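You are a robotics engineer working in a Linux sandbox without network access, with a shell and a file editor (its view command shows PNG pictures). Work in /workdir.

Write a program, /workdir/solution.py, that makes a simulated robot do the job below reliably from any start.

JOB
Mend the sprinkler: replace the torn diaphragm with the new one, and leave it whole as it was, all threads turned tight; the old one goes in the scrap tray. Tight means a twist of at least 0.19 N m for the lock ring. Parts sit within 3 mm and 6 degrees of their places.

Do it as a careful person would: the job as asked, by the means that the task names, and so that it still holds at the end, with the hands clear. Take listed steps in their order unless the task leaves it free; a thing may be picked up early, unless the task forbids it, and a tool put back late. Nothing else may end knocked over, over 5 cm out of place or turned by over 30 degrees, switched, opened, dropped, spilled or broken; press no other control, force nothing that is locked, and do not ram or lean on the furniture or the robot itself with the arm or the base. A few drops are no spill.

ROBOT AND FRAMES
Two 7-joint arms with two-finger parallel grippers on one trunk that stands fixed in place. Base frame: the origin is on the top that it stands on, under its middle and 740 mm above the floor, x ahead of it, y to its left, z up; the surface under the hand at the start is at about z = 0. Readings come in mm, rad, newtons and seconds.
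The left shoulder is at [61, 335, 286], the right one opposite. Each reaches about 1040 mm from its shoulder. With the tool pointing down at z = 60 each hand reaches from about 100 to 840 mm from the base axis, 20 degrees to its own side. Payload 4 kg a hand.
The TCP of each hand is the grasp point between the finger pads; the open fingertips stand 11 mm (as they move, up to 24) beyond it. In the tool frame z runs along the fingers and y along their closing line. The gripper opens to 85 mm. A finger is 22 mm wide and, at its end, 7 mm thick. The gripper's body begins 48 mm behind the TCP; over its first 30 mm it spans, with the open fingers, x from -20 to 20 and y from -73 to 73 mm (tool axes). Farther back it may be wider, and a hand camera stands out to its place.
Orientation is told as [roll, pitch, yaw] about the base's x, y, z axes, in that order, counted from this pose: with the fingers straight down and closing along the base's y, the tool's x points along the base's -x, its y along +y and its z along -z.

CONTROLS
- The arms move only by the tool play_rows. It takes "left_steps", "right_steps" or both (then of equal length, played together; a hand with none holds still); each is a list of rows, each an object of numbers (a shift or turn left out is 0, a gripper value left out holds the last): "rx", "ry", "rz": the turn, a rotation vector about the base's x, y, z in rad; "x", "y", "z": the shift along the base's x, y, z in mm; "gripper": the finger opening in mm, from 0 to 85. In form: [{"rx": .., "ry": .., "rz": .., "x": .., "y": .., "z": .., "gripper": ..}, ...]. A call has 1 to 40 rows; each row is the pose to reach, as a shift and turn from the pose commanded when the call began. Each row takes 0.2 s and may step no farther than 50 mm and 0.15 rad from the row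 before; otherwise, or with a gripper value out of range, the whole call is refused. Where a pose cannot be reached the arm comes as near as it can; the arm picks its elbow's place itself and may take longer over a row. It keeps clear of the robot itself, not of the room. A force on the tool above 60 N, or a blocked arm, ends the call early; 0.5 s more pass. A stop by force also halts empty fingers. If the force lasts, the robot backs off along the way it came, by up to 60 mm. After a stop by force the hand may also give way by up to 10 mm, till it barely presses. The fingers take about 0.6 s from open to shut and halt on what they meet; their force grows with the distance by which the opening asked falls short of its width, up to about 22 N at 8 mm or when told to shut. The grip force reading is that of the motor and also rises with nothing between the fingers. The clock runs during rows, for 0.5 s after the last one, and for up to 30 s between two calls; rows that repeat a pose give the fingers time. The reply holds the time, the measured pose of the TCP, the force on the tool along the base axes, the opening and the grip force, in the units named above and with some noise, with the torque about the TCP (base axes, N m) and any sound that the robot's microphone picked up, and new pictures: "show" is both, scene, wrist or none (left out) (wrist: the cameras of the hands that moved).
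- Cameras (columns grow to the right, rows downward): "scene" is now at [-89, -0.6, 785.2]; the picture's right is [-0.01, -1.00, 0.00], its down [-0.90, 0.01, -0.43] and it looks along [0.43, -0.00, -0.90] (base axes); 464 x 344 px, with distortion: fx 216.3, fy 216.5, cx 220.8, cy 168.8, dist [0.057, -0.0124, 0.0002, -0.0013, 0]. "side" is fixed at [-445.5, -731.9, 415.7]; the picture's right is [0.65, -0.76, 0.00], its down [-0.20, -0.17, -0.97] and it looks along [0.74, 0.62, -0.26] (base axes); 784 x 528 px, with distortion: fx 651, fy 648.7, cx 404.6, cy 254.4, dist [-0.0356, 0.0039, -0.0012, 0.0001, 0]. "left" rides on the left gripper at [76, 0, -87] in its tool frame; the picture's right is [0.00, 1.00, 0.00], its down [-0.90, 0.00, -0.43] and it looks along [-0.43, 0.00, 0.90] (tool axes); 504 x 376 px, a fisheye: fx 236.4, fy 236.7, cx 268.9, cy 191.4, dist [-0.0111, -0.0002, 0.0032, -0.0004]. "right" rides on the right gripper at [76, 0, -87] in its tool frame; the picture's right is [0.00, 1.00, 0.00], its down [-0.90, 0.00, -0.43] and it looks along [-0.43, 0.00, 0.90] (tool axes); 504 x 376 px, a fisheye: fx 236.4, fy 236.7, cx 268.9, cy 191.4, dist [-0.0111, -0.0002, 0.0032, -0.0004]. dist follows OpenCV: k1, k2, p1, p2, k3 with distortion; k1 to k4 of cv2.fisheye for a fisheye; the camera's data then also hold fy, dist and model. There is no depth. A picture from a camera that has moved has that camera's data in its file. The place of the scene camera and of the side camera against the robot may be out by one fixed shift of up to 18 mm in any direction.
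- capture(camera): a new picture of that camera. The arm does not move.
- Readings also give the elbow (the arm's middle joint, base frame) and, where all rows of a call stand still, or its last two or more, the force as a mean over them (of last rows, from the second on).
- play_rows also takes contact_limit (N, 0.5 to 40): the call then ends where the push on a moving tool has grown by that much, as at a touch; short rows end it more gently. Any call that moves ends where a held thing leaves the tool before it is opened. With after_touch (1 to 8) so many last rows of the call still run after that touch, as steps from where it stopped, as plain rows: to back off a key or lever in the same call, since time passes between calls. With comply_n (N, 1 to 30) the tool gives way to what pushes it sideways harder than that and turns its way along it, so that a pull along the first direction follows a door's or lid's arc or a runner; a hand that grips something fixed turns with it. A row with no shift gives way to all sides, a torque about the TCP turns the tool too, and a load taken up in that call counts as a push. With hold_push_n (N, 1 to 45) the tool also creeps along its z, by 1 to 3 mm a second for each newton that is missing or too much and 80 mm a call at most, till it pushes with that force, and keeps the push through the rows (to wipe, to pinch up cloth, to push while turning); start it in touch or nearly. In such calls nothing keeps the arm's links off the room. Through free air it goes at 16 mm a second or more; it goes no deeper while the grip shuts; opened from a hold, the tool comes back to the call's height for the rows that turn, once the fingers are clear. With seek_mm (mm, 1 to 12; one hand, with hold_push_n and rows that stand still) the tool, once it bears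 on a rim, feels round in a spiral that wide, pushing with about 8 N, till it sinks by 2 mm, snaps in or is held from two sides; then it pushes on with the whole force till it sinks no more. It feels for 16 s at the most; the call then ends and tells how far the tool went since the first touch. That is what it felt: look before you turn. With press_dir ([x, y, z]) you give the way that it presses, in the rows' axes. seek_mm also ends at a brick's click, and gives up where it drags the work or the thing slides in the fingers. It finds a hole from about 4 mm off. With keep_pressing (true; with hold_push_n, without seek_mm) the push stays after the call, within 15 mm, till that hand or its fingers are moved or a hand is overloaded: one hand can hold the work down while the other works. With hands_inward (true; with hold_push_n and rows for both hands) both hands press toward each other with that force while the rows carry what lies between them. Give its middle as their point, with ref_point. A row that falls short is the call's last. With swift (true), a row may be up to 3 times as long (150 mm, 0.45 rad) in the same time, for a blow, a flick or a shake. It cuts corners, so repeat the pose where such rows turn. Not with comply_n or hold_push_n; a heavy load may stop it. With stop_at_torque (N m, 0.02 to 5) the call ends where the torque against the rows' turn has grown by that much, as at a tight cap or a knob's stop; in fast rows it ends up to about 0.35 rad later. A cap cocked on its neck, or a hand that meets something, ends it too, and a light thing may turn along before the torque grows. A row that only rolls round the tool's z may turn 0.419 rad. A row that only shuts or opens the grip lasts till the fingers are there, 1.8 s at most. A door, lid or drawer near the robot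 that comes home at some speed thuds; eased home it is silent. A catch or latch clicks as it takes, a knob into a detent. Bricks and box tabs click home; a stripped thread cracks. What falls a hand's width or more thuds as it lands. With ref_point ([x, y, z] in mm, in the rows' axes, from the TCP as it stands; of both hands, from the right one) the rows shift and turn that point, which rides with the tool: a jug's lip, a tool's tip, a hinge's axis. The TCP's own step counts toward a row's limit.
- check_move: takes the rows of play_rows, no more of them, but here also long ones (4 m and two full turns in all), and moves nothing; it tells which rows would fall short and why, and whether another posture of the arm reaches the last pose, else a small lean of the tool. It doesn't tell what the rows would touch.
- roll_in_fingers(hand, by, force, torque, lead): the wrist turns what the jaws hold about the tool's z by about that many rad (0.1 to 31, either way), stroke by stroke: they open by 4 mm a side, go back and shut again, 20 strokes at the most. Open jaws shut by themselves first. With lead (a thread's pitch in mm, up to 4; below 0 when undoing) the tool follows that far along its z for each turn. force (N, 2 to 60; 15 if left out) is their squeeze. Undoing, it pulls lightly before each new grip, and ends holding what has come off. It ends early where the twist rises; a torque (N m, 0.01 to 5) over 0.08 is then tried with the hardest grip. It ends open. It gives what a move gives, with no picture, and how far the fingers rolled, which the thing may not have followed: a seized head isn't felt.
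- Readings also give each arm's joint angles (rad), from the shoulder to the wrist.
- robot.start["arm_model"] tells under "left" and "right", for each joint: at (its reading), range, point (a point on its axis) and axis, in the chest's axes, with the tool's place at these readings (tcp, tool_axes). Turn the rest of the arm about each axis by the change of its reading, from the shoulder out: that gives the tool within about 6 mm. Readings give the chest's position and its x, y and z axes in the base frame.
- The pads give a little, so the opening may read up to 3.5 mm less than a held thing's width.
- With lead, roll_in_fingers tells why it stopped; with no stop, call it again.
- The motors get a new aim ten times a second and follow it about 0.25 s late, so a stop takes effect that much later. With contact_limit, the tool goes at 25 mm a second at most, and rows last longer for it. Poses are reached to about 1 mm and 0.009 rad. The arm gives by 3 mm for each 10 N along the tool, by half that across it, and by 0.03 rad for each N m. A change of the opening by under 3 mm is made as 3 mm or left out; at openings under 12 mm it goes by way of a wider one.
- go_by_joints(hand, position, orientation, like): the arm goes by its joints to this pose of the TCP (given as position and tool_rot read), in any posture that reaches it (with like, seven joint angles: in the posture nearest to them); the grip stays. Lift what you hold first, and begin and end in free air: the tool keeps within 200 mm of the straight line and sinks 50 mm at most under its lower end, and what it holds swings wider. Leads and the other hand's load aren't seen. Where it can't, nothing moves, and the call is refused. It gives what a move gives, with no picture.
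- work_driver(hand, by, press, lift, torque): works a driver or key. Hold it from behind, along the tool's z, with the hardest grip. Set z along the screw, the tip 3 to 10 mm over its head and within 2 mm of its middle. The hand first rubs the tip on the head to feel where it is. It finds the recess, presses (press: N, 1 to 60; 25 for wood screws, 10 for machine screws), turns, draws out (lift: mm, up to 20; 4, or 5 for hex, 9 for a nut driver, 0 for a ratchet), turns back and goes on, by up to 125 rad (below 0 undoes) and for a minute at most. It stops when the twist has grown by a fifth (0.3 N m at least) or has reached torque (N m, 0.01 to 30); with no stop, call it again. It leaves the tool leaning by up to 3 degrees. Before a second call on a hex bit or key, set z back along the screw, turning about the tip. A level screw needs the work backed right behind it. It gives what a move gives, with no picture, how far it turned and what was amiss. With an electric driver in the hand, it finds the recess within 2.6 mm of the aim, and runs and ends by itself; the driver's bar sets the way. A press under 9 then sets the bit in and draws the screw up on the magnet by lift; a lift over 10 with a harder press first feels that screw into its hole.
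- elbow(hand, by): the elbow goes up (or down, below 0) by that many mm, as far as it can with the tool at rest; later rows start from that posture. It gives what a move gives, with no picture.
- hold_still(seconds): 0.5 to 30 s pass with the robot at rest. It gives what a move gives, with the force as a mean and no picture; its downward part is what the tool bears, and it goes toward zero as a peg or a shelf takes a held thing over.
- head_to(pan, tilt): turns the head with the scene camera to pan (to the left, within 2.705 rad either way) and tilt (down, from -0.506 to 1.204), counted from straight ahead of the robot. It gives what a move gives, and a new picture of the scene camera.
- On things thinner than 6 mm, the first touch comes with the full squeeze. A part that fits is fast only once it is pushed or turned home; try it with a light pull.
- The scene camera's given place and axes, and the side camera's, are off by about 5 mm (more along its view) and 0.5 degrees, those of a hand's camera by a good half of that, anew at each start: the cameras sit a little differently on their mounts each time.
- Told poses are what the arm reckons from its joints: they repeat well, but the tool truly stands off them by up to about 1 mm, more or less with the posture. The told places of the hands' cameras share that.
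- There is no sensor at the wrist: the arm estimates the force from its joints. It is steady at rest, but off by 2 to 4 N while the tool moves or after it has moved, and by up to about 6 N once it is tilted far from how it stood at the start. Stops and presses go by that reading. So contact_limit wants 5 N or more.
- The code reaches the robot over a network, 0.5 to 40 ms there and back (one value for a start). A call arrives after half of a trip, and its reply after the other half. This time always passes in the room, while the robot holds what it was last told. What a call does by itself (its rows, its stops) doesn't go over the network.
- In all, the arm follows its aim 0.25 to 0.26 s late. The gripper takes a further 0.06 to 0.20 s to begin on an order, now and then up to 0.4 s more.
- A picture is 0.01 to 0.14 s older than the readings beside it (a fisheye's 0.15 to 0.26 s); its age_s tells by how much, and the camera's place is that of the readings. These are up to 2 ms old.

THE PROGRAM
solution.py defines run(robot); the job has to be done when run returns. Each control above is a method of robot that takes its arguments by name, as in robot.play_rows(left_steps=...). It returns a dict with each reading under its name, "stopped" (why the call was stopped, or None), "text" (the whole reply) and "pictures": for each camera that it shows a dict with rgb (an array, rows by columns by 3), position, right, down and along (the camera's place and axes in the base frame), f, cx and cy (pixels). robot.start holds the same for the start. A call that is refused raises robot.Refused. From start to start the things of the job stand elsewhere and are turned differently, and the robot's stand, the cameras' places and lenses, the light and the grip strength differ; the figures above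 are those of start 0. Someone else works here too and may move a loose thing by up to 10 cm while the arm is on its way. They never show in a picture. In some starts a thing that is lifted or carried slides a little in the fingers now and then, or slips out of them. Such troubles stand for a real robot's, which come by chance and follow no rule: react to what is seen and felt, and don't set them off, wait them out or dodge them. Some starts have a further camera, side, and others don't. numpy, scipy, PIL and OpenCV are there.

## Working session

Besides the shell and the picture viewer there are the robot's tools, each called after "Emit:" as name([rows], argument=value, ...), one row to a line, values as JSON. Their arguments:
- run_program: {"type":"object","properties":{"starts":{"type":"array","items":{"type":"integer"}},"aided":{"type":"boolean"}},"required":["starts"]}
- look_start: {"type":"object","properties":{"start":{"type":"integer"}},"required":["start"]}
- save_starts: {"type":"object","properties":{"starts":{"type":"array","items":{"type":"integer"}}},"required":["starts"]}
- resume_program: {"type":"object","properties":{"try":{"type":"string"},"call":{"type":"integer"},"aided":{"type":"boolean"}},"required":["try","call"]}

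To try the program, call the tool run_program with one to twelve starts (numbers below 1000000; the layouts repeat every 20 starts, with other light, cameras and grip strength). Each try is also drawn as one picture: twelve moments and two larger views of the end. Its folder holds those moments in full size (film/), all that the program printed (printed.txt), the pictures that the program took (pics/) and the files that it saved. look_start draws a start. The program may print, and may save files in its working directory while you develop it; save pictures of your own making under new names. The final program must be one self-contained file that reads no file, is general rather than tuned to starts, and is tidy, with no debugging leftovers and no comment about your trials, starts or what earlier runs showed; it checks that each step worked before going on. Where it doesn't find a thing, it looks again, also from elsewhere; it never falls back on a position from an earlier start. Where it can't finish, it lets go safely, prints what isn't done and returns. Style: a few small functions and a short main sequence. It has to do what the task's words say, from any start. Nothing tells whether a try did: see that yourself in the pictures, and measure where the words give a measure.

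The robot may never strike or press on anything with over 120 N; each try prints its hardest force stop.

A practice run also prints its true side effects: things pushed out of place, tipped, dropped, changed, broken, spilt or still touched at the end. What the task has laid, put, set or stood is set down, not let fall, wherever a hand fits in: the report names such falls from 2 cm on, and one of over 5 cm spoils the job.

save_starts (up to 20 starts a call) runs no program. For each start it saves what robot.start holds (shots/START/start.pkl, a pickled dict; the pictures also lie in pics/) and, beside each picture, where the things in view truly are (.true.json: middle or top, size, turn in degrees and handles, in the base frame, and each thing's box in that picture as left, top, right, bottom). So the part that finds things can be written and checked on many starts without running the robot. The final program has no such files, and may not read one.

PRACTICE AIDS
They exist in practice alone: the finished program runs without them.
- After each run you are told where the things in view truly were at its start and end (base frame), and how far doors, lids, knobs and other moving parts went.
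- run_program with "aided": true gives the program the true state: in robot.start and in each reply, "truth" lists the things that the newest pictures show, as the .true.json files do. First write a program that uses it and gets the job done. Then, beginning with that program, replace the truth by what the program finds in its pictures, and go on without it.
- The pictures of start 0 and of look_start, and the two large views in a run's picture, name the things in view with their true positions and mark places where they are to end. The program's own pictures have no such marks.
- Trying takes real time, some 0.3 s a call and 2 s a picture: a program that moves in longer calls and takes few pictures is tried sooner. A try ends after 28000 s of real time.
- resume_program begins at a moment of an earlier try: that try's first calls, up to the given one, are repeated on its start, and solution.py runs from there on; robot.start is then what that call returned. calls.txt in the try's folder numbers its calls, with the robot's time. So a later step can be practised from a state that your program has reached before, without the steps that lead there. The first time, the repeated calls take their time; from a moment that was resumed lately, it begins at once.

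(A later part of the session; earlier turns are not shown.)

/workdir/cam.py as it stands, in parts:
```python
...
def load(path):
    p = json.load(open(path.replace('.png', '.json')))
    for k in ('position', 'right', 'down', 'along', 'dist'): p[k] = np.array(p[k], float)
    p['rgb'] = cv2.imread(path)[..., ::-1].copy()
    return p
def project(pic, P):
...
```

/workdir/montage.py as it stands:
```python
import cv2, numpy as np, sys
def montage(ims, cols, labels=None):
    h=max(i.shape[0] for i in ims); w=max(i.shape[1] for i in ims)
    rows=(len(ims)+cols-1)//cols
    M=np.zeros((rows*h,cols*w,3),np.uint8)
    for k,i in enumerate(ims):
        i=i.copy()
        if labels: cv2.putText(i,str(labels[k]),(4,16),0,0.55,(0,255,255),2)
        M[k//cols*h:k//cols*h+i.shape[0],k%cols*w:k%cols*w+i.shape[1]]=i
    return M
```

```bash
cd /workdir; grep -n "MOVED\|LOST\|SLID\|NOTE\|travel\|UNFIN\|not seen" runs/018*/printed.txt | grep -v "torque grew" | cut -c1-250
```

```text
runs/018_start11/printed.txt:96:SLID [0.1 1.2]
runs/018_start13/printed.txt:52:MOVED
runs/018_start13/printed.txt:56:MOVED
runs/018_start16/printed.txt:43:travel at 320
runs/018_start16/printed.txt:44:UNFINISHED it found no way there; nothing moved
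runs/018_start17/printed.txt:18:travel at 320
runs/018_start17/printed.txt:24:travel at 320
runs/018_start17/printed.txt:82:travel at 320
runs/018_start17/printed.txt:88:travel at 320
runs/018_start18/printed.txt:31:travel at 320
runs/018_start18/printed.txt:37:travel at 230
runs/018_start18/printed.txt:42:travel at 320
runs/018_start18/printed.txt:48:travel at 320
runs/018_start18/printed.txt:53:travel at 320
runs/018_start18/printed.txt:55:SLID [0.  1.5]
runs/018_start18/printed.txt:60:travel at 320
runs/018_start18/printed.txt:66:SLID [-0.3  1.7]
runs/018_start18/printed.txt:71:travel at 320
runs/018_start18/printed.txt:77:travel at 320
runs/018_start18/printed.txt:83:travel at 320
runs/018_start18/printed.txt:89:travel at 320
runs/018_start18/printed.txt:95:travel at 320
runs/018_start18/printed.txt:98:MOVED
runs/018_start18/printed.txt:102:MOVED
runs/018_start18/printed.txt:109:travel at 320
runs/018_start18/printed.txt:110:   NOTE play 382.8 [ 535.5 -183.8  203.7] ['left hand out of reach, approached as far as the arm can: row 2 (row 2: joint 4 at its end (1 is at the shoulder); short by 39.0 mm and 0.0 rad)']
runs/018_start18/printed.txt:111:   NOTE settle 387.7 [117.9 -31.9 195.6] ['stops so far: 1, the hardest at 60 N', 'stopped (left hand): the force on the tool passed its limit at 60 N (the readings are from after the stop); the commanded pose is now 
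runs/018_start18/printed.txt:113:   NOTE play 388.6 [117.5 -31.9 195.5] ['stops so far: 1, the hardest at 60 N']
runs/018_start18/printed.txt:114:SLID [15.5 -7.1]
runs/018_start18/printed.txt:115:   NOTE play 389.3 [101.9 -30.8 186.8] ['stops so far: 1, the hardest at 60 N']
runs/018_start18/printed.txt:116:   NOTE play 390.3 [102.3 -29.7 187.5] ['stops so far: 1, the hardest at 60 N']
runs/018_start18/printed.txt:119:   NOTE play 392.1 [101.4 -29.  188.1] ['heard: thud', 'stops so far: 1, the hardest at 60 N']
runs/018_start18/printed.txt:120:   NOTE play 392.8 [ 92.4 -34.5 183.7] ['stops so far: 1, the hardest at 60 N']
runs/018_start18/printed.txt:123:   NOTE play 393.5 [ 93.2 -34.5 183.7] ['stops so far: 1, the hardest at 60 N']
runs/018_start18/printed.txt:124:travel at 320
runs/018_start18/printed.txt:125:   NOTE play 394.9 [100.4 -30.6 317.7] ['stops so far: 1, the hardest at 60 N']
runs/018_start18/printed.txt:126:   NOTE play 397.0 [ 357.1 -230.1  316.8] ['the left upper arm leant on something, up to 5 N', 'stops so far: 1, the hardest at 60 N']
runs/018_start18/printed.txt:127:   NOTE settle 398.3 [ 350.2 -222.1  164. ] ['stops so far: 1, the hardest at 60 N']
runs/018_start18/printed.txt:128:   NOTE play 399.6 [ 349.6 -223.   165. ] ['stops so far: 1, the hardest at 60 N']
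runs/018_start18/printed.txt:130:   NOTE play 400.7 [ 350.4 -222.5   79.8] ['stops so far: 1, the hardest at 60 N']
runs/018_start18/printed.txt:132:   NOTE play 401.6 [ 350.4 -223.3   80.5] ['stops so far: 1, the hardest at 60 N']
runs/018_start18/printed.txt:133:   NOTE play 404.5 [ 349.9 -223.2   22.2] ['stops so far: 1, the hardest at 60 N']
runs/018_start18/printed.txt:134:   NOTE play 405.8 [ 349.9 -223.2   22.3] ['stops so far: 1, the hardest at 60 N']
runs/018_start18/printed.txt:136:   NOTE play 407.2 [ 349.5 -223.1   47.4] ['stops so far: 1, the hardest at 60 N']
runs/018_start18/printed.txt:137:   NOTE play 409.0 [ 350.2 -223.2  165. ] ['stops so far: 1, the hardest at 60 N']
runs/018_start18/printed.txt:139:   NOTE play 409.9 [ 350.2 -223.2  164.9] ['stops so far: 1, the hardest at 60 N']
runs/018_start18/printed.txt:141:travel at 320
runs/018_start18/printed.txt:142:   NOTE play 411.3 [ 349.5 -222.3  320.1] ['stops so far: 1, the hardest at 60 N']
runs/018_start18/printed.txt:143:   NOTE play 414.1 [109.9 -31.  320.6] ['stops so far: 1, the hardest at 60 N']
runs/018_start18/printed.txt:144:   NOTE settle 416.2 [110.1 -30.7 164.9] ['stops so far: 1, the hardest at 60 N']
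runs/018_start18/printed.txt:146:   NOTE play 417.1 [110.2 -30.7 165.2] ['stops so far: 1, the hardest at 60 N']
runs/018_start18/printed.txt:147:   NOTE play 418.1 [110.1 -30.7 114.7] ['stops so far: 1, the hardest at 60 N']
runs/018_start18/printed.txt:148:   NOTE play 420.1 [110.  -30.4  98.8] ['stops so far: 1, the hardest at 60 N']
runs/018_start18/printed.txt:151:   NOTE play 422.3 [110.4 -30.3  99. ] ['stops so far: 1, the hardest at 60 N']
runs/018_start18/printed.txt:153:   NOTE play 423.4 [109.3 -29.5  97.9] ['stops so far: 1, the hardest at 60 N']
runs/018_start18/printed.txt:154:   NOTE play 425.4 [110.4 -29.7  98.3] ['stops so far: 1, the hardest at 60 N']
runs/018_start18/printed.txt:155:   NOTE play 426.9 [110.6 -28.2 101.8] ['stops so far: 1, the hardest at 60 N']
runs/018_start18/printed.txt:156:   NOTE play 428.8 [110.2 -29.3  99.6] ['stops so far: 1, the hardest at 60 N']
runs/018_start18/printed.txt:158:   NOTE play 431.1 [110.4 -29.6 100.4] ['stops so far: 1, the hardest at 60 N']
runs/018_start18/printed.txt:159:   NOTE play 433.0 [109.8 -30.2  98. ] ['stops so far: 1, the hardest at 60 N']
runs/018_start18/printed.txt:160:   NOTE play 435.0 [115.1 -38.2 106.4] ['stops so far: 1, the hardest at 60 N']
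runs/018_start18/printed.txt:161:   NOTE play 437.0 [110.5 -30.1  99. ] ['stops so far: 1, the hardest at 60 N']
runs/018_start18/printed.txt:163:   NOTE play 438.5 [110.2 -29.8  97.8] ['stops so far: 1, the hardest at 60 N']
runs/018_start18/printed.txt:164:   NOTE play 440.4 [109.5 -30.2  97.3] ['stops so far: 1, the hardest at 60 N']
runs/018_start18/printed.txt:165:   NOTE play 441.4 [109.8 -30.   97.7] ['stops so far: 1, the hardest at 60 N', 'stopped in row 2 (left hand): the held thing left the tool; the commanded pose is now the measured one']
runs/018_start18/printed.txt:166:   NOTE play 443.4 [110.  -30.2  97.5] ['stops so far: 1, the hardest at 60 N']
runs/018_start18/printed.txt:168:   NOTE play 444.9 [109.6 -30.3  97.5] ['stops so far: 1, the hardest at 60 N']
runs/018_start18/printed.txt:169:   NOTE play 446.8 [109.4 -30.2  97.3] ['stops so far: 1, the hardest at 60 N']
runs/018_start18/printed.txt:170:   NOTE play 448.7 [110.1 -29.8  99.4] ['stops so far: 1, the hardest at 60 N', 'stopped in row 2 (left hand): the held thing left the tool; the commanded pose is now the measured one']
runs/018_start18/printed.txt:171:   NOTE play 450.6 [109.7 -30.   99.1] ['stops so far: 1, the hardest at 60 N']
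runs/018_start18/printed.txt:173:   NOTE play 452.3 [110.  -29.6  98.5] ['stops so far: 1, the hardest at 60 N']
runs/018_start18/printed.txt:174:   NOTE play 454.2 [110.2 -30.1  97.8] ['stops so far: 1, the hardest at 60 N']
runs/018_start18/printed.txt:175:   NOTE play 456.1 [111.1 -33.9 101.2] ['stops so far: 1, the hardest at 60 N']
runs/018_start18/printed.txt:176:   NOTE play 458.5 [109.1 -36.5 105.9] ['stops so far: 1, the hardest at 60 N']
runs/018_start18/printed.txt:178:   NOTE play 460.8 [109.  -36.5 106.1] ['stops so far: 1, the hardest at 60 N']
runs/018_start18/printed.txt:179:   NOTE play 462.7 [110.4 -30.1  97.4] ['stops so far: 1, the hardest at 60 N']
runs/018_start18/printed.txt:180:   NOTE play 464.5 [110.8 -33.1 101.2] ['stops so far: 1, the hardest at 60 N']
runs/018_start18/printed.txt:181:   NOTE play 466.8 [108.4 -34.2 102. ] ['stops so far: 1, the hardest at 60 N']
runs/018_start18/printed.txt:183:   NOTE play 469.3 [108.3 -34.5 104.6] ['stops so far: 1, the hardest at 60 N']
runs/018_start18/printed.txt:184:   NOTE play 471.2 [110.1 -30.2  97.3] ['stops so far: 1, the hardest at 60 N']
runs/018_start18/printed.txt:185:   NOTE play 473.0 [111.2 -28.2  98.4] ['stops so far: 1, the hardest at 60 N']
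runs/018_start18/printed.txt:186:   NOTE play 474.9 [111.4 -32.3 100.7] ['stops so far: 1, the hardest at 60 N']
runs/018_start18/printed.txt:188:   NOTE play 476.9 [112.  -32.8 101.5] ['stops so far: 1, the hardest at 60 N']
runs/018_start18/printed.txt:189:   NOTE play 478.9 [110.6 -30.   96.9] ['stops so far: 1, the hardest at 60 N']
runs/018_start18/printed.txt:190:   NOTE play 480.6 [111.  -23.7  98.2] ['stops so far: 1, the hardest at 60 N']
runs/018_start18/printed.txt:191:   NOTE play 482.5 [113.4 -25.4 103.5] ['stops so far: 1, the hardest at 60 N']
runs/018_start18/printed.txt:193:   NOTE play 484.9 [113.8 -25.1 107.2] ['stops so far: 1, the hardest at 60 N']
runs/018_start18/printed.txt:194:   NOTE play 486.8 [110.5 -30.3  96.6] ['stops so far: 1, the hardest at 60 N']
runs/018_start18/printed.txt:195:   NOTE play 488.3 [110.4 -30.5  96.7] ['stops so far: 1, the hardest at 60 N']
runs/018_start18/printed.txt:196:   NOTE play 490.2 [110.1 -29.8  96.2] ['stops so far: 1, the hardest at 60 N']
runs/018_start18/printed.txt:198:   NOTE play 491.7 [110.1 -29.8  96.1] ['stops so far: 1, the hardest at 60 N']
runs/018_start18/printed.txt:199:   NOTE play 493.6 [110.  -29.5  96.1] ['stops so far: 1, the hardest at 60 N']
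runs/018_start18/printed.txt:200:   NOTE play 495.4 [108.5 -23.6  97.5] ['stops so far: 1, the hardest at 60 N']
runs/018_start18/printed.txt:201:   NOTE play 497.1 [109.6 -29.4  96. ] ['stops so far: 1, the hardest at 60 N', 'stopped in row 7 (left hand): the held thing left the tool; the commanded pose is now the measured one']
runs/018_start18/printed.txt:203:   NOTE play 497.8 [109.5 -29.5  95.8] ['stops so far: 1, the hardest at 60 N']
runs/018_start18/printed.txt:204:  creep 2.36 0.08   NOTE play 498.5 [109.5 -29.5  95.8] ['stops so far: 1, the hardest at 60 N']
runs/018_start18/printed.txt:205:  creep 2.335 0.05   NOTE play 499.2 [109.6 -29.5  95.8] ['stops so far: 1, the hardest at 60 N']
runs/018_start18/printed.txt:206:  creep 2.318 0.08   NOTE play 499.9 [109.6 -29.5  95.8] ['stops so far: 1, the hardest at 60 N']
runs/018_start18/printed.txt:207:  creep 2.301 0.09   NOTE play 501.4 [109.7 -29.4  95.7] ['stops so far: 1, the hardest at 60 N']
runs/018_start18/printed.txt:208:   NOTE play 503.3 [109.8 -29.1  96.1] ['stops so far: 1, the hardest at 60 N']
runs/018_start18/printed.txt:209:   NOTE play 505.1 [107.4 -23.2  97.9] ['stops so far: 1, the hardest at 60 N']
runs/018_start18/printed.txt:210:   NOTE play 507.0 [109.7 -29.2  95.9] ['stops so far: 1, the hardest at 60 N', 'stopped in row 7 (left hand): the held thing left the tool; the commanded pose is now the measured one']
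runs/018_start18/printed.txt:212:   NOTE play 508.5 [109.9 -29.2  95.9] ['stops so far: 1, the hardest at 60 N']
runs/018_start18/printed.txt:213:   NOTE play 510.4 [109.9 -29.3  96.1] ['stops so far: 1, the hardest at 60 N']
runs/018_start18/printed.txt:214:   NOTE play 512.2 [107.6 -23.2  97.3] ['stops so far: 1, the hardest at 60 N']
runs/018_start18/printed.txt:215:   NOTE play 514.1 [109.1 -29.7  96.5] ['stops so far: 1, the hardest at 60 N']
runs/018_start18/printed.txt:217:   NOTE play 515.6 [110.  -29.7  95.6] ['stops so far: 1, the hardest at 60 N']
runs/018_start18/printed.txt:218:   NOTE play 517.5 [110.  -29.2  95.1] ['stops so far: 1, the hardest at 60 N']
runs/018_start18/printed.txt:219:   NOTE play 519.5 [109.9 -30.6  95.9] ['stops so far: 1, the hardest at 60 N']
runs/018_start18/printed.txt:220:   NOTE play 521.4 [109.  -30.9  96.1] ['stops so far: 1, the hardest at 60 N']
runs/018_start18/printed.txt:222:   NOTE play 523.3 [108.7 -30.9  96.1] ['stops so far: 1, the hardest at 60 N']
runs/018_start18/printed.txt:223:   NOTE play 525.3 [109.4 -29.9  94.8] ['stops so far: 1, the hardest at 60 N']
runs/018_start18/printed.txt:224:   NOTE play 527.1 [107.4 -22.7  96.9] ['stops so far: 1, the hardest at 60 N']
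runs/018_start18/printed.txt:225:   NOTE play 528.8 [109.8 -29.3  94.5] ['stops so far: 1, the hardest at 60 N', 'stopped in row 7 (left hand): the held thing left the tool; the commanded pose is now the measured one']
runs/018_start18/printed.txt:227:   NOTE play 529.5 [109.7 -29.2  94.7] ['stops so far: 1, the hardest at 60 N']
runs/018_start18/printed.txt:228:  creep 2.329 -0.08   NOTE play 530.2 [109.7 -29.2  94.7] ['stops so far: 1, the hardest at 60 N']
runs/018_start18/printed.txt:229:  creep 2.304 -0.03   NOTE play 531.5 [109.7 -29.1  94.6] ['stops so far: 1, the hardest at 60 N']
runs/018_start18/printed.txt:230:   NOTE play 533.4 [109.6 -29.7  94.5] ['stops so far: 1, the hardest at 60 N']
runs/018_start18/printed.txt:231:   NOTE play 535.2 [108.5 -23.8  95.7] ['stops so far: 1, the hardest at 60 N']
runs/018_start18/printed.txt:232:   NOTE play 537.1 [109.3 -29.6  94.8] ['stops so far: 1, the hardest at 60 N', 'stopped in row 7 (left hand): the held thing left the tool; the commanded pose is now the measured one']
runs/018_start18/printed.txt:234:   NOTE play 538.6 [109.7 -29.4  95. ] ['stops so far: 1, the hardest at 60 N']
runs/018_start18/printed.txt:235:   NOTE play 540.5 [109.2 -29.5  95.1] ['stops so far: 1, the hardest at 60 N']
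runs/018_start18/printed.txt:236:   NOTE play 542.4 [108.  -24.   96.1] ['stops so far: 1, the hardest at 60 N']
runs/018_start18/printed.txt:237:   NOTE play 544.2 [108.7 -30.   94. ] ['stops so far: 1, the hardest at 60 N', 'stopped in row 7 (left hand): the held thing left the tool; the commanded pose is now the measured one']
runs/018_start18/printed.txt:239:   NOTE play 545.7 [108.7 -29.7  94.2] ['stops so far: 1, the hardest at 60 N']
runs/018_start18/printed.txt:240:   NOTE play 547.6 [108.7 -29.7  94.2] ['stops so far: 1, the hardest at 60 N']
runs/018_start18/printed.txt:241:   NOTE play 549.5 [107.7 -23.7  95.6] ['stops so far: 1, the hardest at 60 N']
runs/018_start18/printed.txt:242:   NOTE play 551.4 [108.6 -30.2  95. ] ['stops so far: 1, the hardest at 60 N']
runs/018_start18/printed.txt:244:   NOTE play 553.3 [108.8 -30.1  95.4] ['stops so far: 1, the hardest at 60 N']
runs/018_start18/printed.txt:245:   NOTE play 555.2 [109.3 -29.6  94.3] ['stops so far: 1, the hardest at 60 N']
runs/018_start18/printed.txt:246:   NOTE play 557.0 [108.7 -24.8  94.1] ['stops so far: 1, the hardest at 60 N']
runs/018_start18/printed.txt:247:   NOTE play 559.2 [112.6 -19.8  97.6] ['stops so far: 1, the hardest at 60 N']
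runs/018_start18/printed.txt:249:   NOTE play 561.8 [110.9 -21.9  99.2] ['stops so far: 1, the hardest at 60 N']
runs/018_start18/printed.txt:250:   NOTE play 563.7 [108.3 -30.1  93.4] ['stops so far: 1, the hardest at 60 N']
runs/018_start18/printed.txt:251:   NOTE play 565.2 [108.7 -30.1  93.4] ['stops so far: 1, the hardest at 60 N']
runs/018_start18/printed.txt:252:   NOTE play 567.1 [109.1 -29.6  93.4] ['stops so far: 1, the hardest at 60 N']
runs/018_start18/printed.txt:254:   NOTE play 568.6 [109.  -30.   93.3] ['stops so far: 1, the hardest at 60 N']
runs/018_start18/printed.txt:255:   NOTE play 570.5 [109.1 -30.1  92.5] ['stops so far: 1, the hardest at 60 N']
runs/018_start18/printed.txt:256:   NOTE play 572.0 [108.7 -30.1  92.5] ['stops so far: 1, the hardest at 60 N']
runs/018_start18/printed.txt:257:   NOTE play 573.9 [108.7 -30.   92.7] ['stops so far: 1, the hardest at 60 N']
runs/018_start18/printed.txt:259:   NOTE play 575.5 [108.7 -29.9  92.6] ['stops so far: 1, the hardest at 60 N']
runs/018_start18/printed.txt:260:   NOTE play 577.4 [109.1 -29.6  92.7] ['stops so far: 1, the hardest at 60 N']
runs/018_start18/printed.txt:261:   NOTE play 578.9 [108.9 -29.7  92.8] ['stops so far: 1, the hardest at 60 N']
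runs/018_start18/printed.txt:262:   NOTE play 580.8 [109.  -29.4  92.8] ['stops so far: 1, the hardest at 60 N']
runs/018_start18/printed.txt:264:   NOTE play 582.3 [109.1 -30.3  92.4] ['stops so far: 1, the hardest at 60 N']
runs/018_start18/printed.txt:265:   NOTE play 584.2 [108.3 -29.6  91.8] ['stops so far: 1, the hardest at 60 N']
runs/018_start18/printed.txt:266:   NOTE play 585.7 [109.2 -29.9  92. ] ['stops so far: 1, the hardest at 60 N']
runs/018_start18/printed.txt:267:   NOTE play 587.2 [109.2 -29.8  91.9] ['stops so far: 1, the hardest at 60 N']
runs/018_start18/printed.txt:268:   NOTE play 588.1 [109.  -29.4 140.2] ['stops so far: 1, the hardest at 60 N']
runs/018_start18/printed.txt:270:   NOTE play 589.9 [108.4 -29.4 400.5] ['stops so far: 1, the hardest at 60 N']
runs/018_start18/printed.txt:271:   NOTE settle 596.6 [329.4 600.5 400. ] ['stops so far: 1, the hardest at 60 N']
runs/018_start2/printed.txt:50:travel at 320
runs/018_start2/printed.txt:67:SLID [-0.1 -1.2]
runs/018_start2/printed.txt:75:   NOTE play 304.7 [291.3 146.2 165. ] ['stopped in row 3 (left hand): the held thing left the tool; the commanded pose is now the measured one']
runs/018_start2/printed.txt:77:LOST
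runs/018_start6/printed.txt:36:travel at 320
runs/018_start6/printed.txt:37:   NOTE play 182.7 [205.  303.6 319.8] ['right hand out of reach, approached as far as the arm can: row 7 (row 7: joint 4, 6 at its end (1 is at the shoulder); short by 11.0 mm and 0.052 rad)']
runs/018_start6/printed.txt:43:travel at 320
runs/018_start6/printed.txt:44:   NOTE play 194.0 [213.8 340.2 239.4] ['right hand out of reach, approached as far as the arm can: row 2 (row 2: joint 4 at its end (1 is at the shoulder); short by 3.0 mm and 0.0 rad)']
runs/018_start6/printed.txt:58:LOST
runs/018_start6/printed.txt:81:travel at 320
runs/018_start6/printed.txt:82:   NOTE play 320.4 [204.3 303.5 319.3] ['right hand out of reach, approached as far as the arm can: row 7 (row 7: joint 4, 6 at its end (1 is at the shoulder); short by 11.0 mm and 0.052 rad)']
runs/018_start6/printed.txt:88:travel at 320
runs/018_start6/printed.txt:89:   NOTE play 334.9 [213.1 340.8 238.4] ['right hand out of reach, approached as far as the arm can: row 2 (row 2: joint 4 at its end (1 is at the shoulder); short by 4.0 mm and 0.0 rad)']
```

```bash
cd /workdir; sed -n 70,92p runs/018_start2/printed.txt | cut -c1-140; echo; sed -n 52,68p runs/018_start6/printed.txt | cut -c1-140; echo; sed -n 49,59p runs/018_start13/printed.txt | cut -c1-140; echo; sed -n 94,110p runs/018_start18/printed.txt | cut -c1-140; echo; python3 - <<'E'
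import re,glob
for f in sorted(glob.glob('runs/01[78]*/printed.txt')):
    g=None
    for l in open(f):
        m=re.match(r'\s*\d+ (\w+)\s+(.*?)\s+foot \[.*?\] rel \[(.*?)\] tilt (\d+)',l)
        if m:
            rel=[float(x) for x in m[3].split()]
            if m[1]=='gripped': g=rel
            if m[1] in('lifted','carried') and (abs(rel[2]-g[2])>1.6 or int(m[4])>1 or abs(rel[0]-g[0])>1.8 or abs(rel[1]-g[1])>1.8): print(f[5:16],l[:110].strip())
E
```

```text
 43 left     valve spring   foot [159.  21.  73.] rel [ -0.9  -0.6 -88.9] tilt 0 yaw -81.0 w 27.7 t 289.6
take valve bonnet left [292.   146.    35.     2.47   0.  ] clear 29.01146081713103
 44 hover    valve bonnet   foot [292. 146.   0.] rel [  -0.1    0.2 -165.2] tilt 0 yaw 4.0 w 55.4 t 296.3
 45 look     valve bonnet   foot [292. 146.   0.] rel [  1.    0.  -88.3] tilt 0 yaw 4.0 w 55.4 t 297.3
 46 gripped  valve bonnet   foot [292. 146.   0.] rel [  0.4   0.2 -34.4] tilt 0 yaw 4.0 w 35.3 t 302.2
   NOTE play 304.7 [291.3 146.2 165. ] ['stopped in row 3 (left hand): the held thing left the tool; the commanded pose is now the measured 
 47 lifted   valve bonnet   foot [243. 119.   0.] rel [ -48.3  -27.2 -165. ] tilt 0 yaw 25.0 w 0.0 t 304.7
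LOST
 48 lost     valve bonnet   foot [243. 119.   0.] rel [ -48.4  -27.  -164.9] tilt 0 yaw 25.0 w 0.0 t 305.7
take valve bonnet left [243.   119.    35.     3.19   0.  ] clear 20.39575354561981
 50 hover    valve bonnet   foot [243. 119.   0.] rel [   0.3   -0.3 -164.9] tilt 0 yaw 25.0 w 56.9 t 311.2
 51 look     valve bonnet   foot [243. 119.   0.] rel [  0.4   0.  -87.9] tilt 0 yaw 25.0 w 56.5 t 312.1
 52 gripped  valve bonnet   foot [243. 119.   0.] rel [  0.3  -0.3 -35.5] tilt 1 yaw 25.0 w 35.6 t 317.1
 53 lifted   valve bonnet   foot [243. 119. 130.] rel [  0.3  -0.5 -35.2] tilt 1 yaw 25.0 w 35.6 t 319.7
put valve bonnet left [160.    20.    96.     0.83   0.  ] clear 39.20450859549331
 54 carried  valve bonnet   foot [160.  20. 129.] rel [  0.4   0.  -35.5] tilt 0 yaw -110.0 w 35.6 t 326.7
   touch at -0.20000000000000284 [-1.1 -0.6 -0.4]
 55 down     valve bonnet   foot [160.  20.  61.] rel [ -0.4   0.2 -34.8] tilt 0 yaw -110.0 w 35.6 t 331.8
 56 left     valve bonnet   foot [160.  20.  61.] rel [  0.1  -0.1 -98.8] tilt 0 yaw -110.0 w 56.5 t 334.0
take lock ring left [272.    29.    22.     2.63   0.  ] clear 23.5176049124626
 57 hover    lock ring      foot [272.  29.   0.] rel [   0.4    0.1 -164.8] tilt 0 yaw -126.0 w 76.3 t 341.0
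 58 look     lock ring      foot [272.  29.   0.] rel [  0.6   0.4 -80.4] tilt 0 yaw -126.0 w 76.3 t 342.0
 59 gripped  lock ring      foot [272.  29.   0.] rel [  0.   -0.4 -22. ] tilt 0 yaw -127.0 w 59.8 t 347.6

 29 left     torn diaphragm foot [284. -80.   4.] rel [ -0.6   0.3 -81.2] tilt 0 yaw -140.0 w 24.0 t 219.6
take diaphragm left [155.   -85.    29.5    1.65   0.  ] clear 17.995474417507722
 30 hover    diaphragm      foot [155. -85.   0.] rel [  -0.2    0.  -165.2] tilt 0 yaw -78.0 w 45.1 t 237.8
 31 look     diaphragm      foot [154. -85.   0.] rel [ -0.6   0.4 -81.2] tilt 0 yaw -78.0 w 45.1 t 238.7
 32 gripped  diaphragm      foot [ 93. -93.   0.] rel [-60.8  -7.8 -29.5] tilt 0 yaw -76.0 w 0.0 t 244.0
 33 lifted   diaphragm      foot [ 93. -93.   0.] rel [ -60.4   -8.3 -165.1] tilt 0 yaw -76.0 w 0.0 t 246.6
LOST
 34 lost     diaphragm      foot [ 93. -93.   0.] rel [ -60.4   -8.2 -164.7] tilt 0 yaw -76.0 w 0.0 t 247.6
take diaphragm left [ 93.   -93.    29.5    2.55   0.  ] clear 18.219884366860562
 36 hover    diaphragm      foot [ 93. -93.   0.] rel [  -0.5    0.1 -164.7] tilt 0 yaw -76.0 w 45.6 t 253.8
 37 look     diaphragm      foot [ 93. -93.   0.] rel [  0.4  -0.1 -80.2] tilt 0 yaw -76.0 w 45.6 t 254.7
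 38 gripped  diaphragm      foot [ 93. -93.   0.] rel [  0.2  -0.2 -29.2] tilt 0 yaw -76.0 w 12.7 t 259.9
 39 lifted   diaphragm      foot [ 93. -93. 136.] rel [  0.2  -0.1 -29. ] tilt 0 yaw -76.0 w 12.7 t 262.6
put diaphragm left [406.4  -48.78  29.5    2.16   0.  ] clear 33.79898496492096
 40 carried  diaphragm      foot [407. -48. 136.] rel [  0.2   0.2 -29.8] tilt 0 yaw -98.0 w 12.7 t 267.4
   touch at -0.3000000000000007 [2.4 0.5 1.8]
 41 down     diaphragm      foot [407. -49.   0.] rel [  0.5  -0.5 -29.2] tilt 0 yaw -98.0 w 12.7 t 271.5

take diaphragm left [305.    40.    29.5    2.12   0.  ] clear 14.822384419903024
 30 hover    diaphragm      foot [305.  40.   0.] rel [   0.1   -0.4 -164.9] tilt 0 yaw -101.0 w 45.6 t 220.4
 31 look     diaphragm      foot [311.  33.   0.] rel [  6.3  -7.7 -80.7] tilt 0 yaw -103.0 w 45.6 t 221.4
MOVED
take diaphragm left [311.    33.    29.5    2.42   0.  ] clear 18.829723552926442
 32 hover    diaphragm      foot [341.   3.   0.] rel [  29.9  -29.9 -165. ] tilt 0 yaw -104.0 w 45.6 t 225.4
 33 look     diaphragm      foot [341.   3.   0.] rel [ 30.2 -30.1 -80.7] tilt 0 yaw -104.0 w 45.6 t 226.3
MOVED
take diaphragm left [341.     3.    29.5    1.53   0.  ] clear 32.115902650674684
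 34 hover    diaphragm      foot [341.   3.   0.] rel [   0.3   -0.4 -165.3] tilt 0 yaw -104.0 w 45.6 t 231.5
 35 look     diaphragm      foot [341.   3.   0.] rel [  0.    0.3 -81. ] tilt 0 yaw -104.0 w 45.6 t 232.5

take valve bonnet left [ 484.   -125.     35.      2.32    0.  ] clear 24.364891407825056
travel at 320
 44 hover    valve bonnet   foot [ 484. -125.    0.] rel [   0.4    0.2 -165.3] tilt 0 yaw -107.0 w 55.5 t 361.1
 45 look     valve bonnet   foot [ 532. -178.    0.] rel [ 48.9 -52.7 -88.5] tilt 0 yaw -107.0 w 55.5 t 362.2
MOVED
take valve bonnet left [ 532.   -178.     35.      2.32    0.  ] clear 77.04699354693332
 46 hover    valve bonnet   foot [ 537. -185.    0.] rel [   5.1   -7.2 -164.4] tilt 0 yaw -107.0 w 55.5 t 366.9
 47 look     valve bonnet   foot [ 537. -185.    0.] rel [  5.2  -7.5 -87.9] tilt 0 yaw -107.0 w 55.5 t 368.0
MOVED
take valve bonnet left [ 537.   -185.     35.      2.32    0.  ] clear 83.75606735461656
 48 hover    valve bonnet   foot [ 537. -185.    0.] rel [  -0.5   -0.3 -164.4] tilt 0 yaw -107.0 w 55.5 t 371.4
 49 look     valve bonnet   foot [ 537. -185.    0.] rel [  0.1   0.1 -88.4] tilt 0 yaw -107.0 w 55.5 t 372.4
 50 gripped  valve bonnet   foot [ 538. -184.    0.] rel [  0.6   0.7 -35.6] tilt 0 yaw -107.0 w 36.1 t 378.1
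 51 lifted   valve bonnet   foot [ 537. -184.  130.] rel [  0.    1.  -35.4] tilt 0 yaw -107.0 w 36.1 t 380.6
put valve bonnet left [110.   -30.    96.     2.61   0.  ] clear 22.21771004381864
travel at 320
   NOTE play 382.8 [ 535.5 -183.8  203.7] ['left hand out of reach, approached as far as the arm can: row 2 (row 2: joint 4 at its end (1 is

017_start12 26 carried  valve spring   foot [310. 107. 139.] rel [ -0.1  -0.4 -26. ] tilt 0 yaw 161.0 w 13.7 t 181.1
017_start12 42 carried  diaphragm      foot [ 399. -188.  134.] rel [  5.4  -1.8 -31.8] tilt 1 yaw 12.0 w 12.4 t 242.4
018_start17 47 lifted   valve bonnet   foot [311. 107. 128.] rel [ -0.1   0.4 -37.6] tilt 1 yaw -171.0 w 36.1 t 286.2
018_start17 48 carried  valve bonnet   foot [210. 170. 127.] rel [  0.1   0.  -38. ] tilt 1 yaw -84.0 w 35.6 t 291.6
018_start18 52 carried  valve bonnet   foot [133. -39. 155.] rel [ 15.1  -7.1 -40.6] tilt 27 yaw -109.0 w 35.0 t 387.7
018_start2/ 47 lifted   valve bonnet   foot [243. 119.   0.] rel [ -48.3  -27.2 -165. ] tilt 0 yaw 25.0 w 0.0 t 304.7
018_start6/ 33 lifted   diaphragm      foot [ 93. -93.   0.] rel [ -60.4   -8.3 -165.1] tilt 0 yaw -76.0 w 0.0 t 246.6
018_start8/ 41 carried  valve spring   foot [260.  70. 140.] rel [  0.2  -0.4 -25.2] tilt 1 yaw -88.0 w 13.7 t 253.3
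```

```bash
cd /workdir; cat > ds.py <<'E'
import pickle,glob,numpy as np,cv2
from cam import project
def logs(pat):
    for f in sorted(glob.glob(f'runs/{pat}/log.pkl')):
        L=pickle.load(open(f,'rb'))
        for e in L:
            for k in ('position','right','down','along','dist'): e['pic'][k]=np.array(e['pic'][k],float)
        yield f.split('/')[1],L
def foot(t): return np.array([*t['centre'][:2],t['foot_top_z'][0]],float)
def crop(pic,P,half=55,scale=2):
    u,v=project(pic,P).astype(int)
    im=cv2.copyMakeBorder(pic['rgb'][...,::-1],half,half,half,half,0)[v:v+2*half,u:u+2*half]
    return cv2.resize(im,None,fx=scale,fy=scale,interpolation=cv2.INTER_CUBIC)
E
python3 - <<'E'
from ds import *
from montage import montage
ims=[]
for name,L in logs('018_start[368]'):
    seq=[('cal','lock ring',0),('look','valve bonnet',0),('look','valve spring',0),('look','torn diaphragm',0),('left','valve spring',-1),('look','lock ring',-1),('look','valve bonnet',-1),('look','valve spring',-1),('look','diaphragm',0)]
    for tag,part,k in seq:
        e=[e for e in L if e['tag']==tag and e['part']==part][k]
        ims.append(crop(e['pic'],foot(e['truth'][part])+[0,0,10],55 if 'spring' not in part else 27,1.5 if 'spring' not in part else 3))
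cv2.imwrite('v/m.png',montage(ims,9))
E
```

```text
(no output)
```

View /workdir/v/m.png

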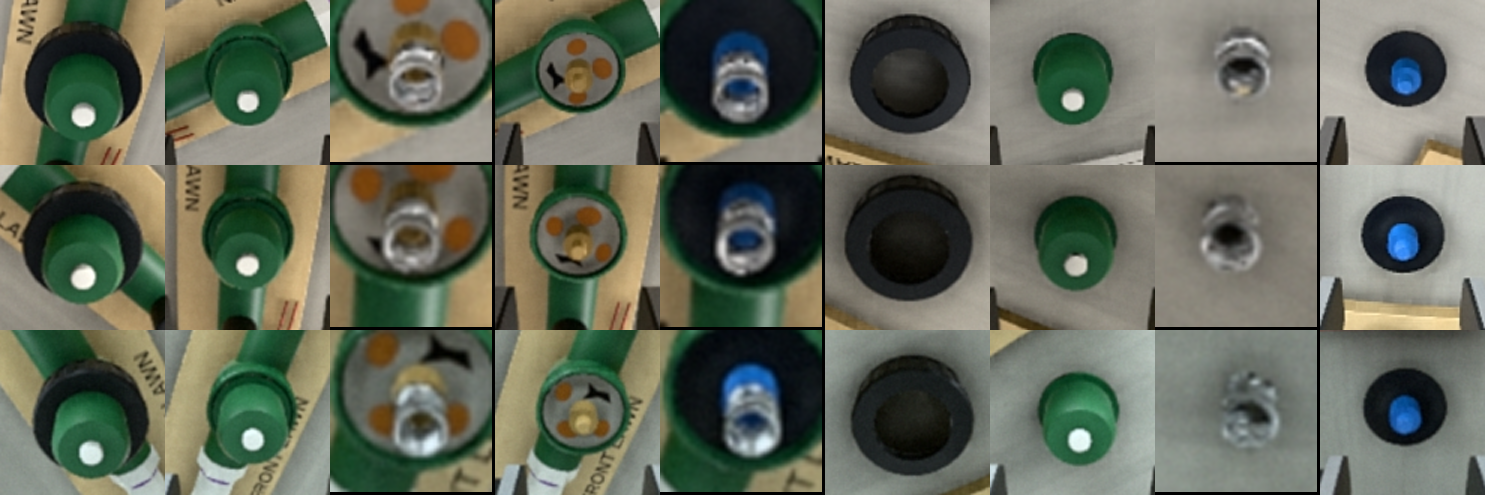

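```bash
cd /workdir; python3 - <<'E'
from ds import *
from cam import *
name,L=next(logs('018_start8'))
e=[e for e in L if e['tag']=='hover'][0]
def plane(pic,O,U,V,us,vs):
    A,B=np.meshgrid(us,vs); P=O+A[...,None]*U+B[...,None]*V
    uv=project(pic,P).astype(np.float32); return cv2.remap(pic['rgb'],uv[...,0],uv[...,1],cv2.INTER_CUBIC)[...,::-1].copy()
im=plane(e['pic'],np.array([260,70,33.]),np.array([0,-1,0.]),np.array([1,0,0.]),np.arange(-200,200,.5),np.arange(80,-80,-.5))
for x in range(-200,200,50): cv2.line(im,((x+200)*2,0),((x+200)*2,20),(0,0,255),1)
for y in range(-60,80,20): cv2.line(im,(0,(80-y)*2),(20,(80-y)*2),(0,0,255),1)
# leaflet
name,L=next(logs('018_start18'))
e=L[0]; t=e['truth']['leaflet']; y=np.radians(t['yaw']); U=np.array([np.cos(y),np.sin(y),0]); D=np.array([-np.sin(y),np.cos(y),0])
O=np.array([*t['centre'][:2],0])-97*D; V=D*0.577+[0,0,1]
im2=plane(e['pic'],O,U,V,np.arange(-250,250,.8),np.arange(300,-20,-1.0))
for x in range(-200,201,50): cv2.line(im2,(int((x+250)/.8),0),(int((x+250)/.8),20),(0,0,255),1)
for z in range(0,300,50): cv2.line(im2,(0,300-z),(20,300-z),(0,0,255),1)
cv2.imwrite('v/m.png',np.hstack([im,im2]))
E
```

```text
Traceback (most recent call last):
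  File "<stdin>", line 13, in <module>
KeyError: 'leaflet'
```

View /workdir/v/m.png

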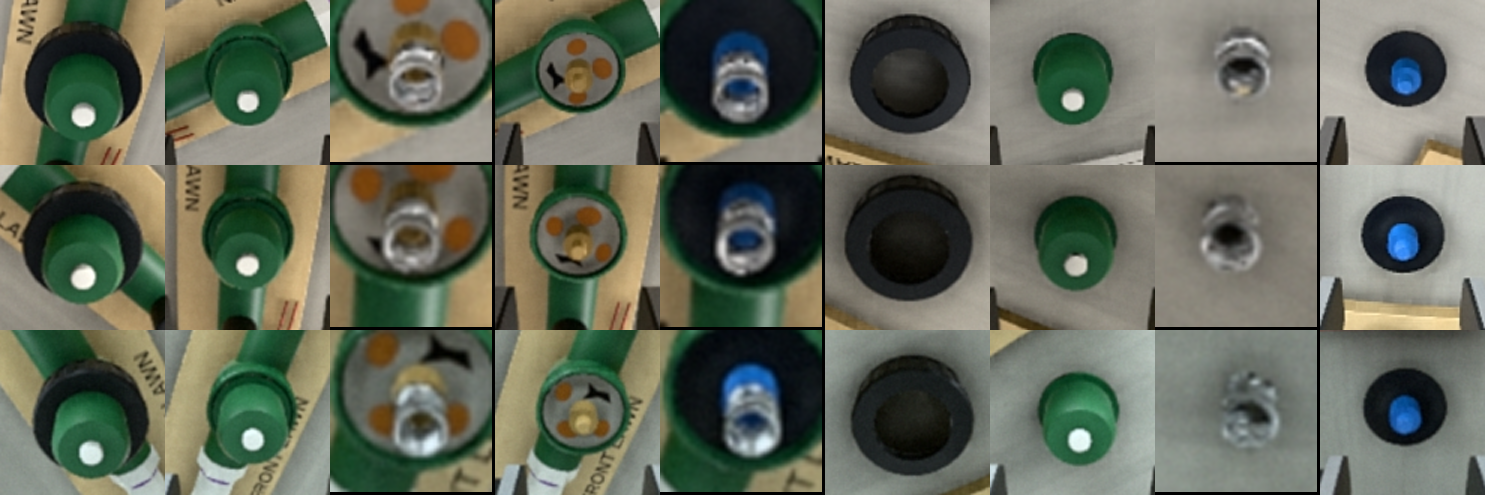

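```bash
cd /workdir; cat >> ds.py <<'E'
import json
def start_truth(s):
    T={'scrap tray':dict(centre=[285,-180,11],yaw=-90)}
    for f in glob.glob(f'/workdir/shots/{s%20}/pics/*.true.json'):
        for t in json.load(open(f))['things']: T[t['name']]=t
    return T
E
python3 - <<'E'
from ds import *
from cam import *
name,L=next(logs('018_start8'))
e=[e for e in L if e['tag']=='hover'][0]
def plane(pic,O,U,V,us,vs):
    A,B=np.meshgrid(us,vs); P=O+A[...,None]*U+B[...,None]*V
    uv=project(pic,P).astype(np.float32); return cv2.remap(pic['rgb'],uv[...,0],uv[...,1],cv2.INTER_CUBIC)[...,::-1].copy()
im=plane(e['pic'],np.array([260,70,33.]),np.array([0,-1,0.]),np.array([1,0,0.]),np.arange(-200,200,.5),np.arange(80,-80,-.5))
for x in range(-200,200,50): cv2.line(im,((x+200)*2,0),((x+200)*2,20),(0,0,255),1)
for y in range(-60,80,20): cv2.line(im,(0,(80-y)*2),(20,(80-y)*2),(0,0,255),1)
name,L=next(logs('018_start18'))
e=L[0]; t=start_truth(18)['leaflet']; y=np.radians(t['yaw']); U=np.array([np.cos(y),np.sin(y),0]); D=np.array([-np.sin(y),np.cos(y),0])
O=np.array([*t['centre'][:2],0])-97*D; V=D*0.577+[0,0,1]
im2=plane(e['pic'],O,U,V,np.arange(-250,250,.8),np.arange(300,-20,-1.0))
for x in range(-200,201,50): cv2.line(im2,(int((x+250)/.8),0),(int((x+250)/.8),20),(0,0,255),1)
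for z in range(0,300,50): cv2.line(im2,(0,300-z),(20,300-z),(0,0,255),1)
cv2.imwrite('v/m2.png',np.hstack([im,im2]))
E
```

```text
(no output)
```

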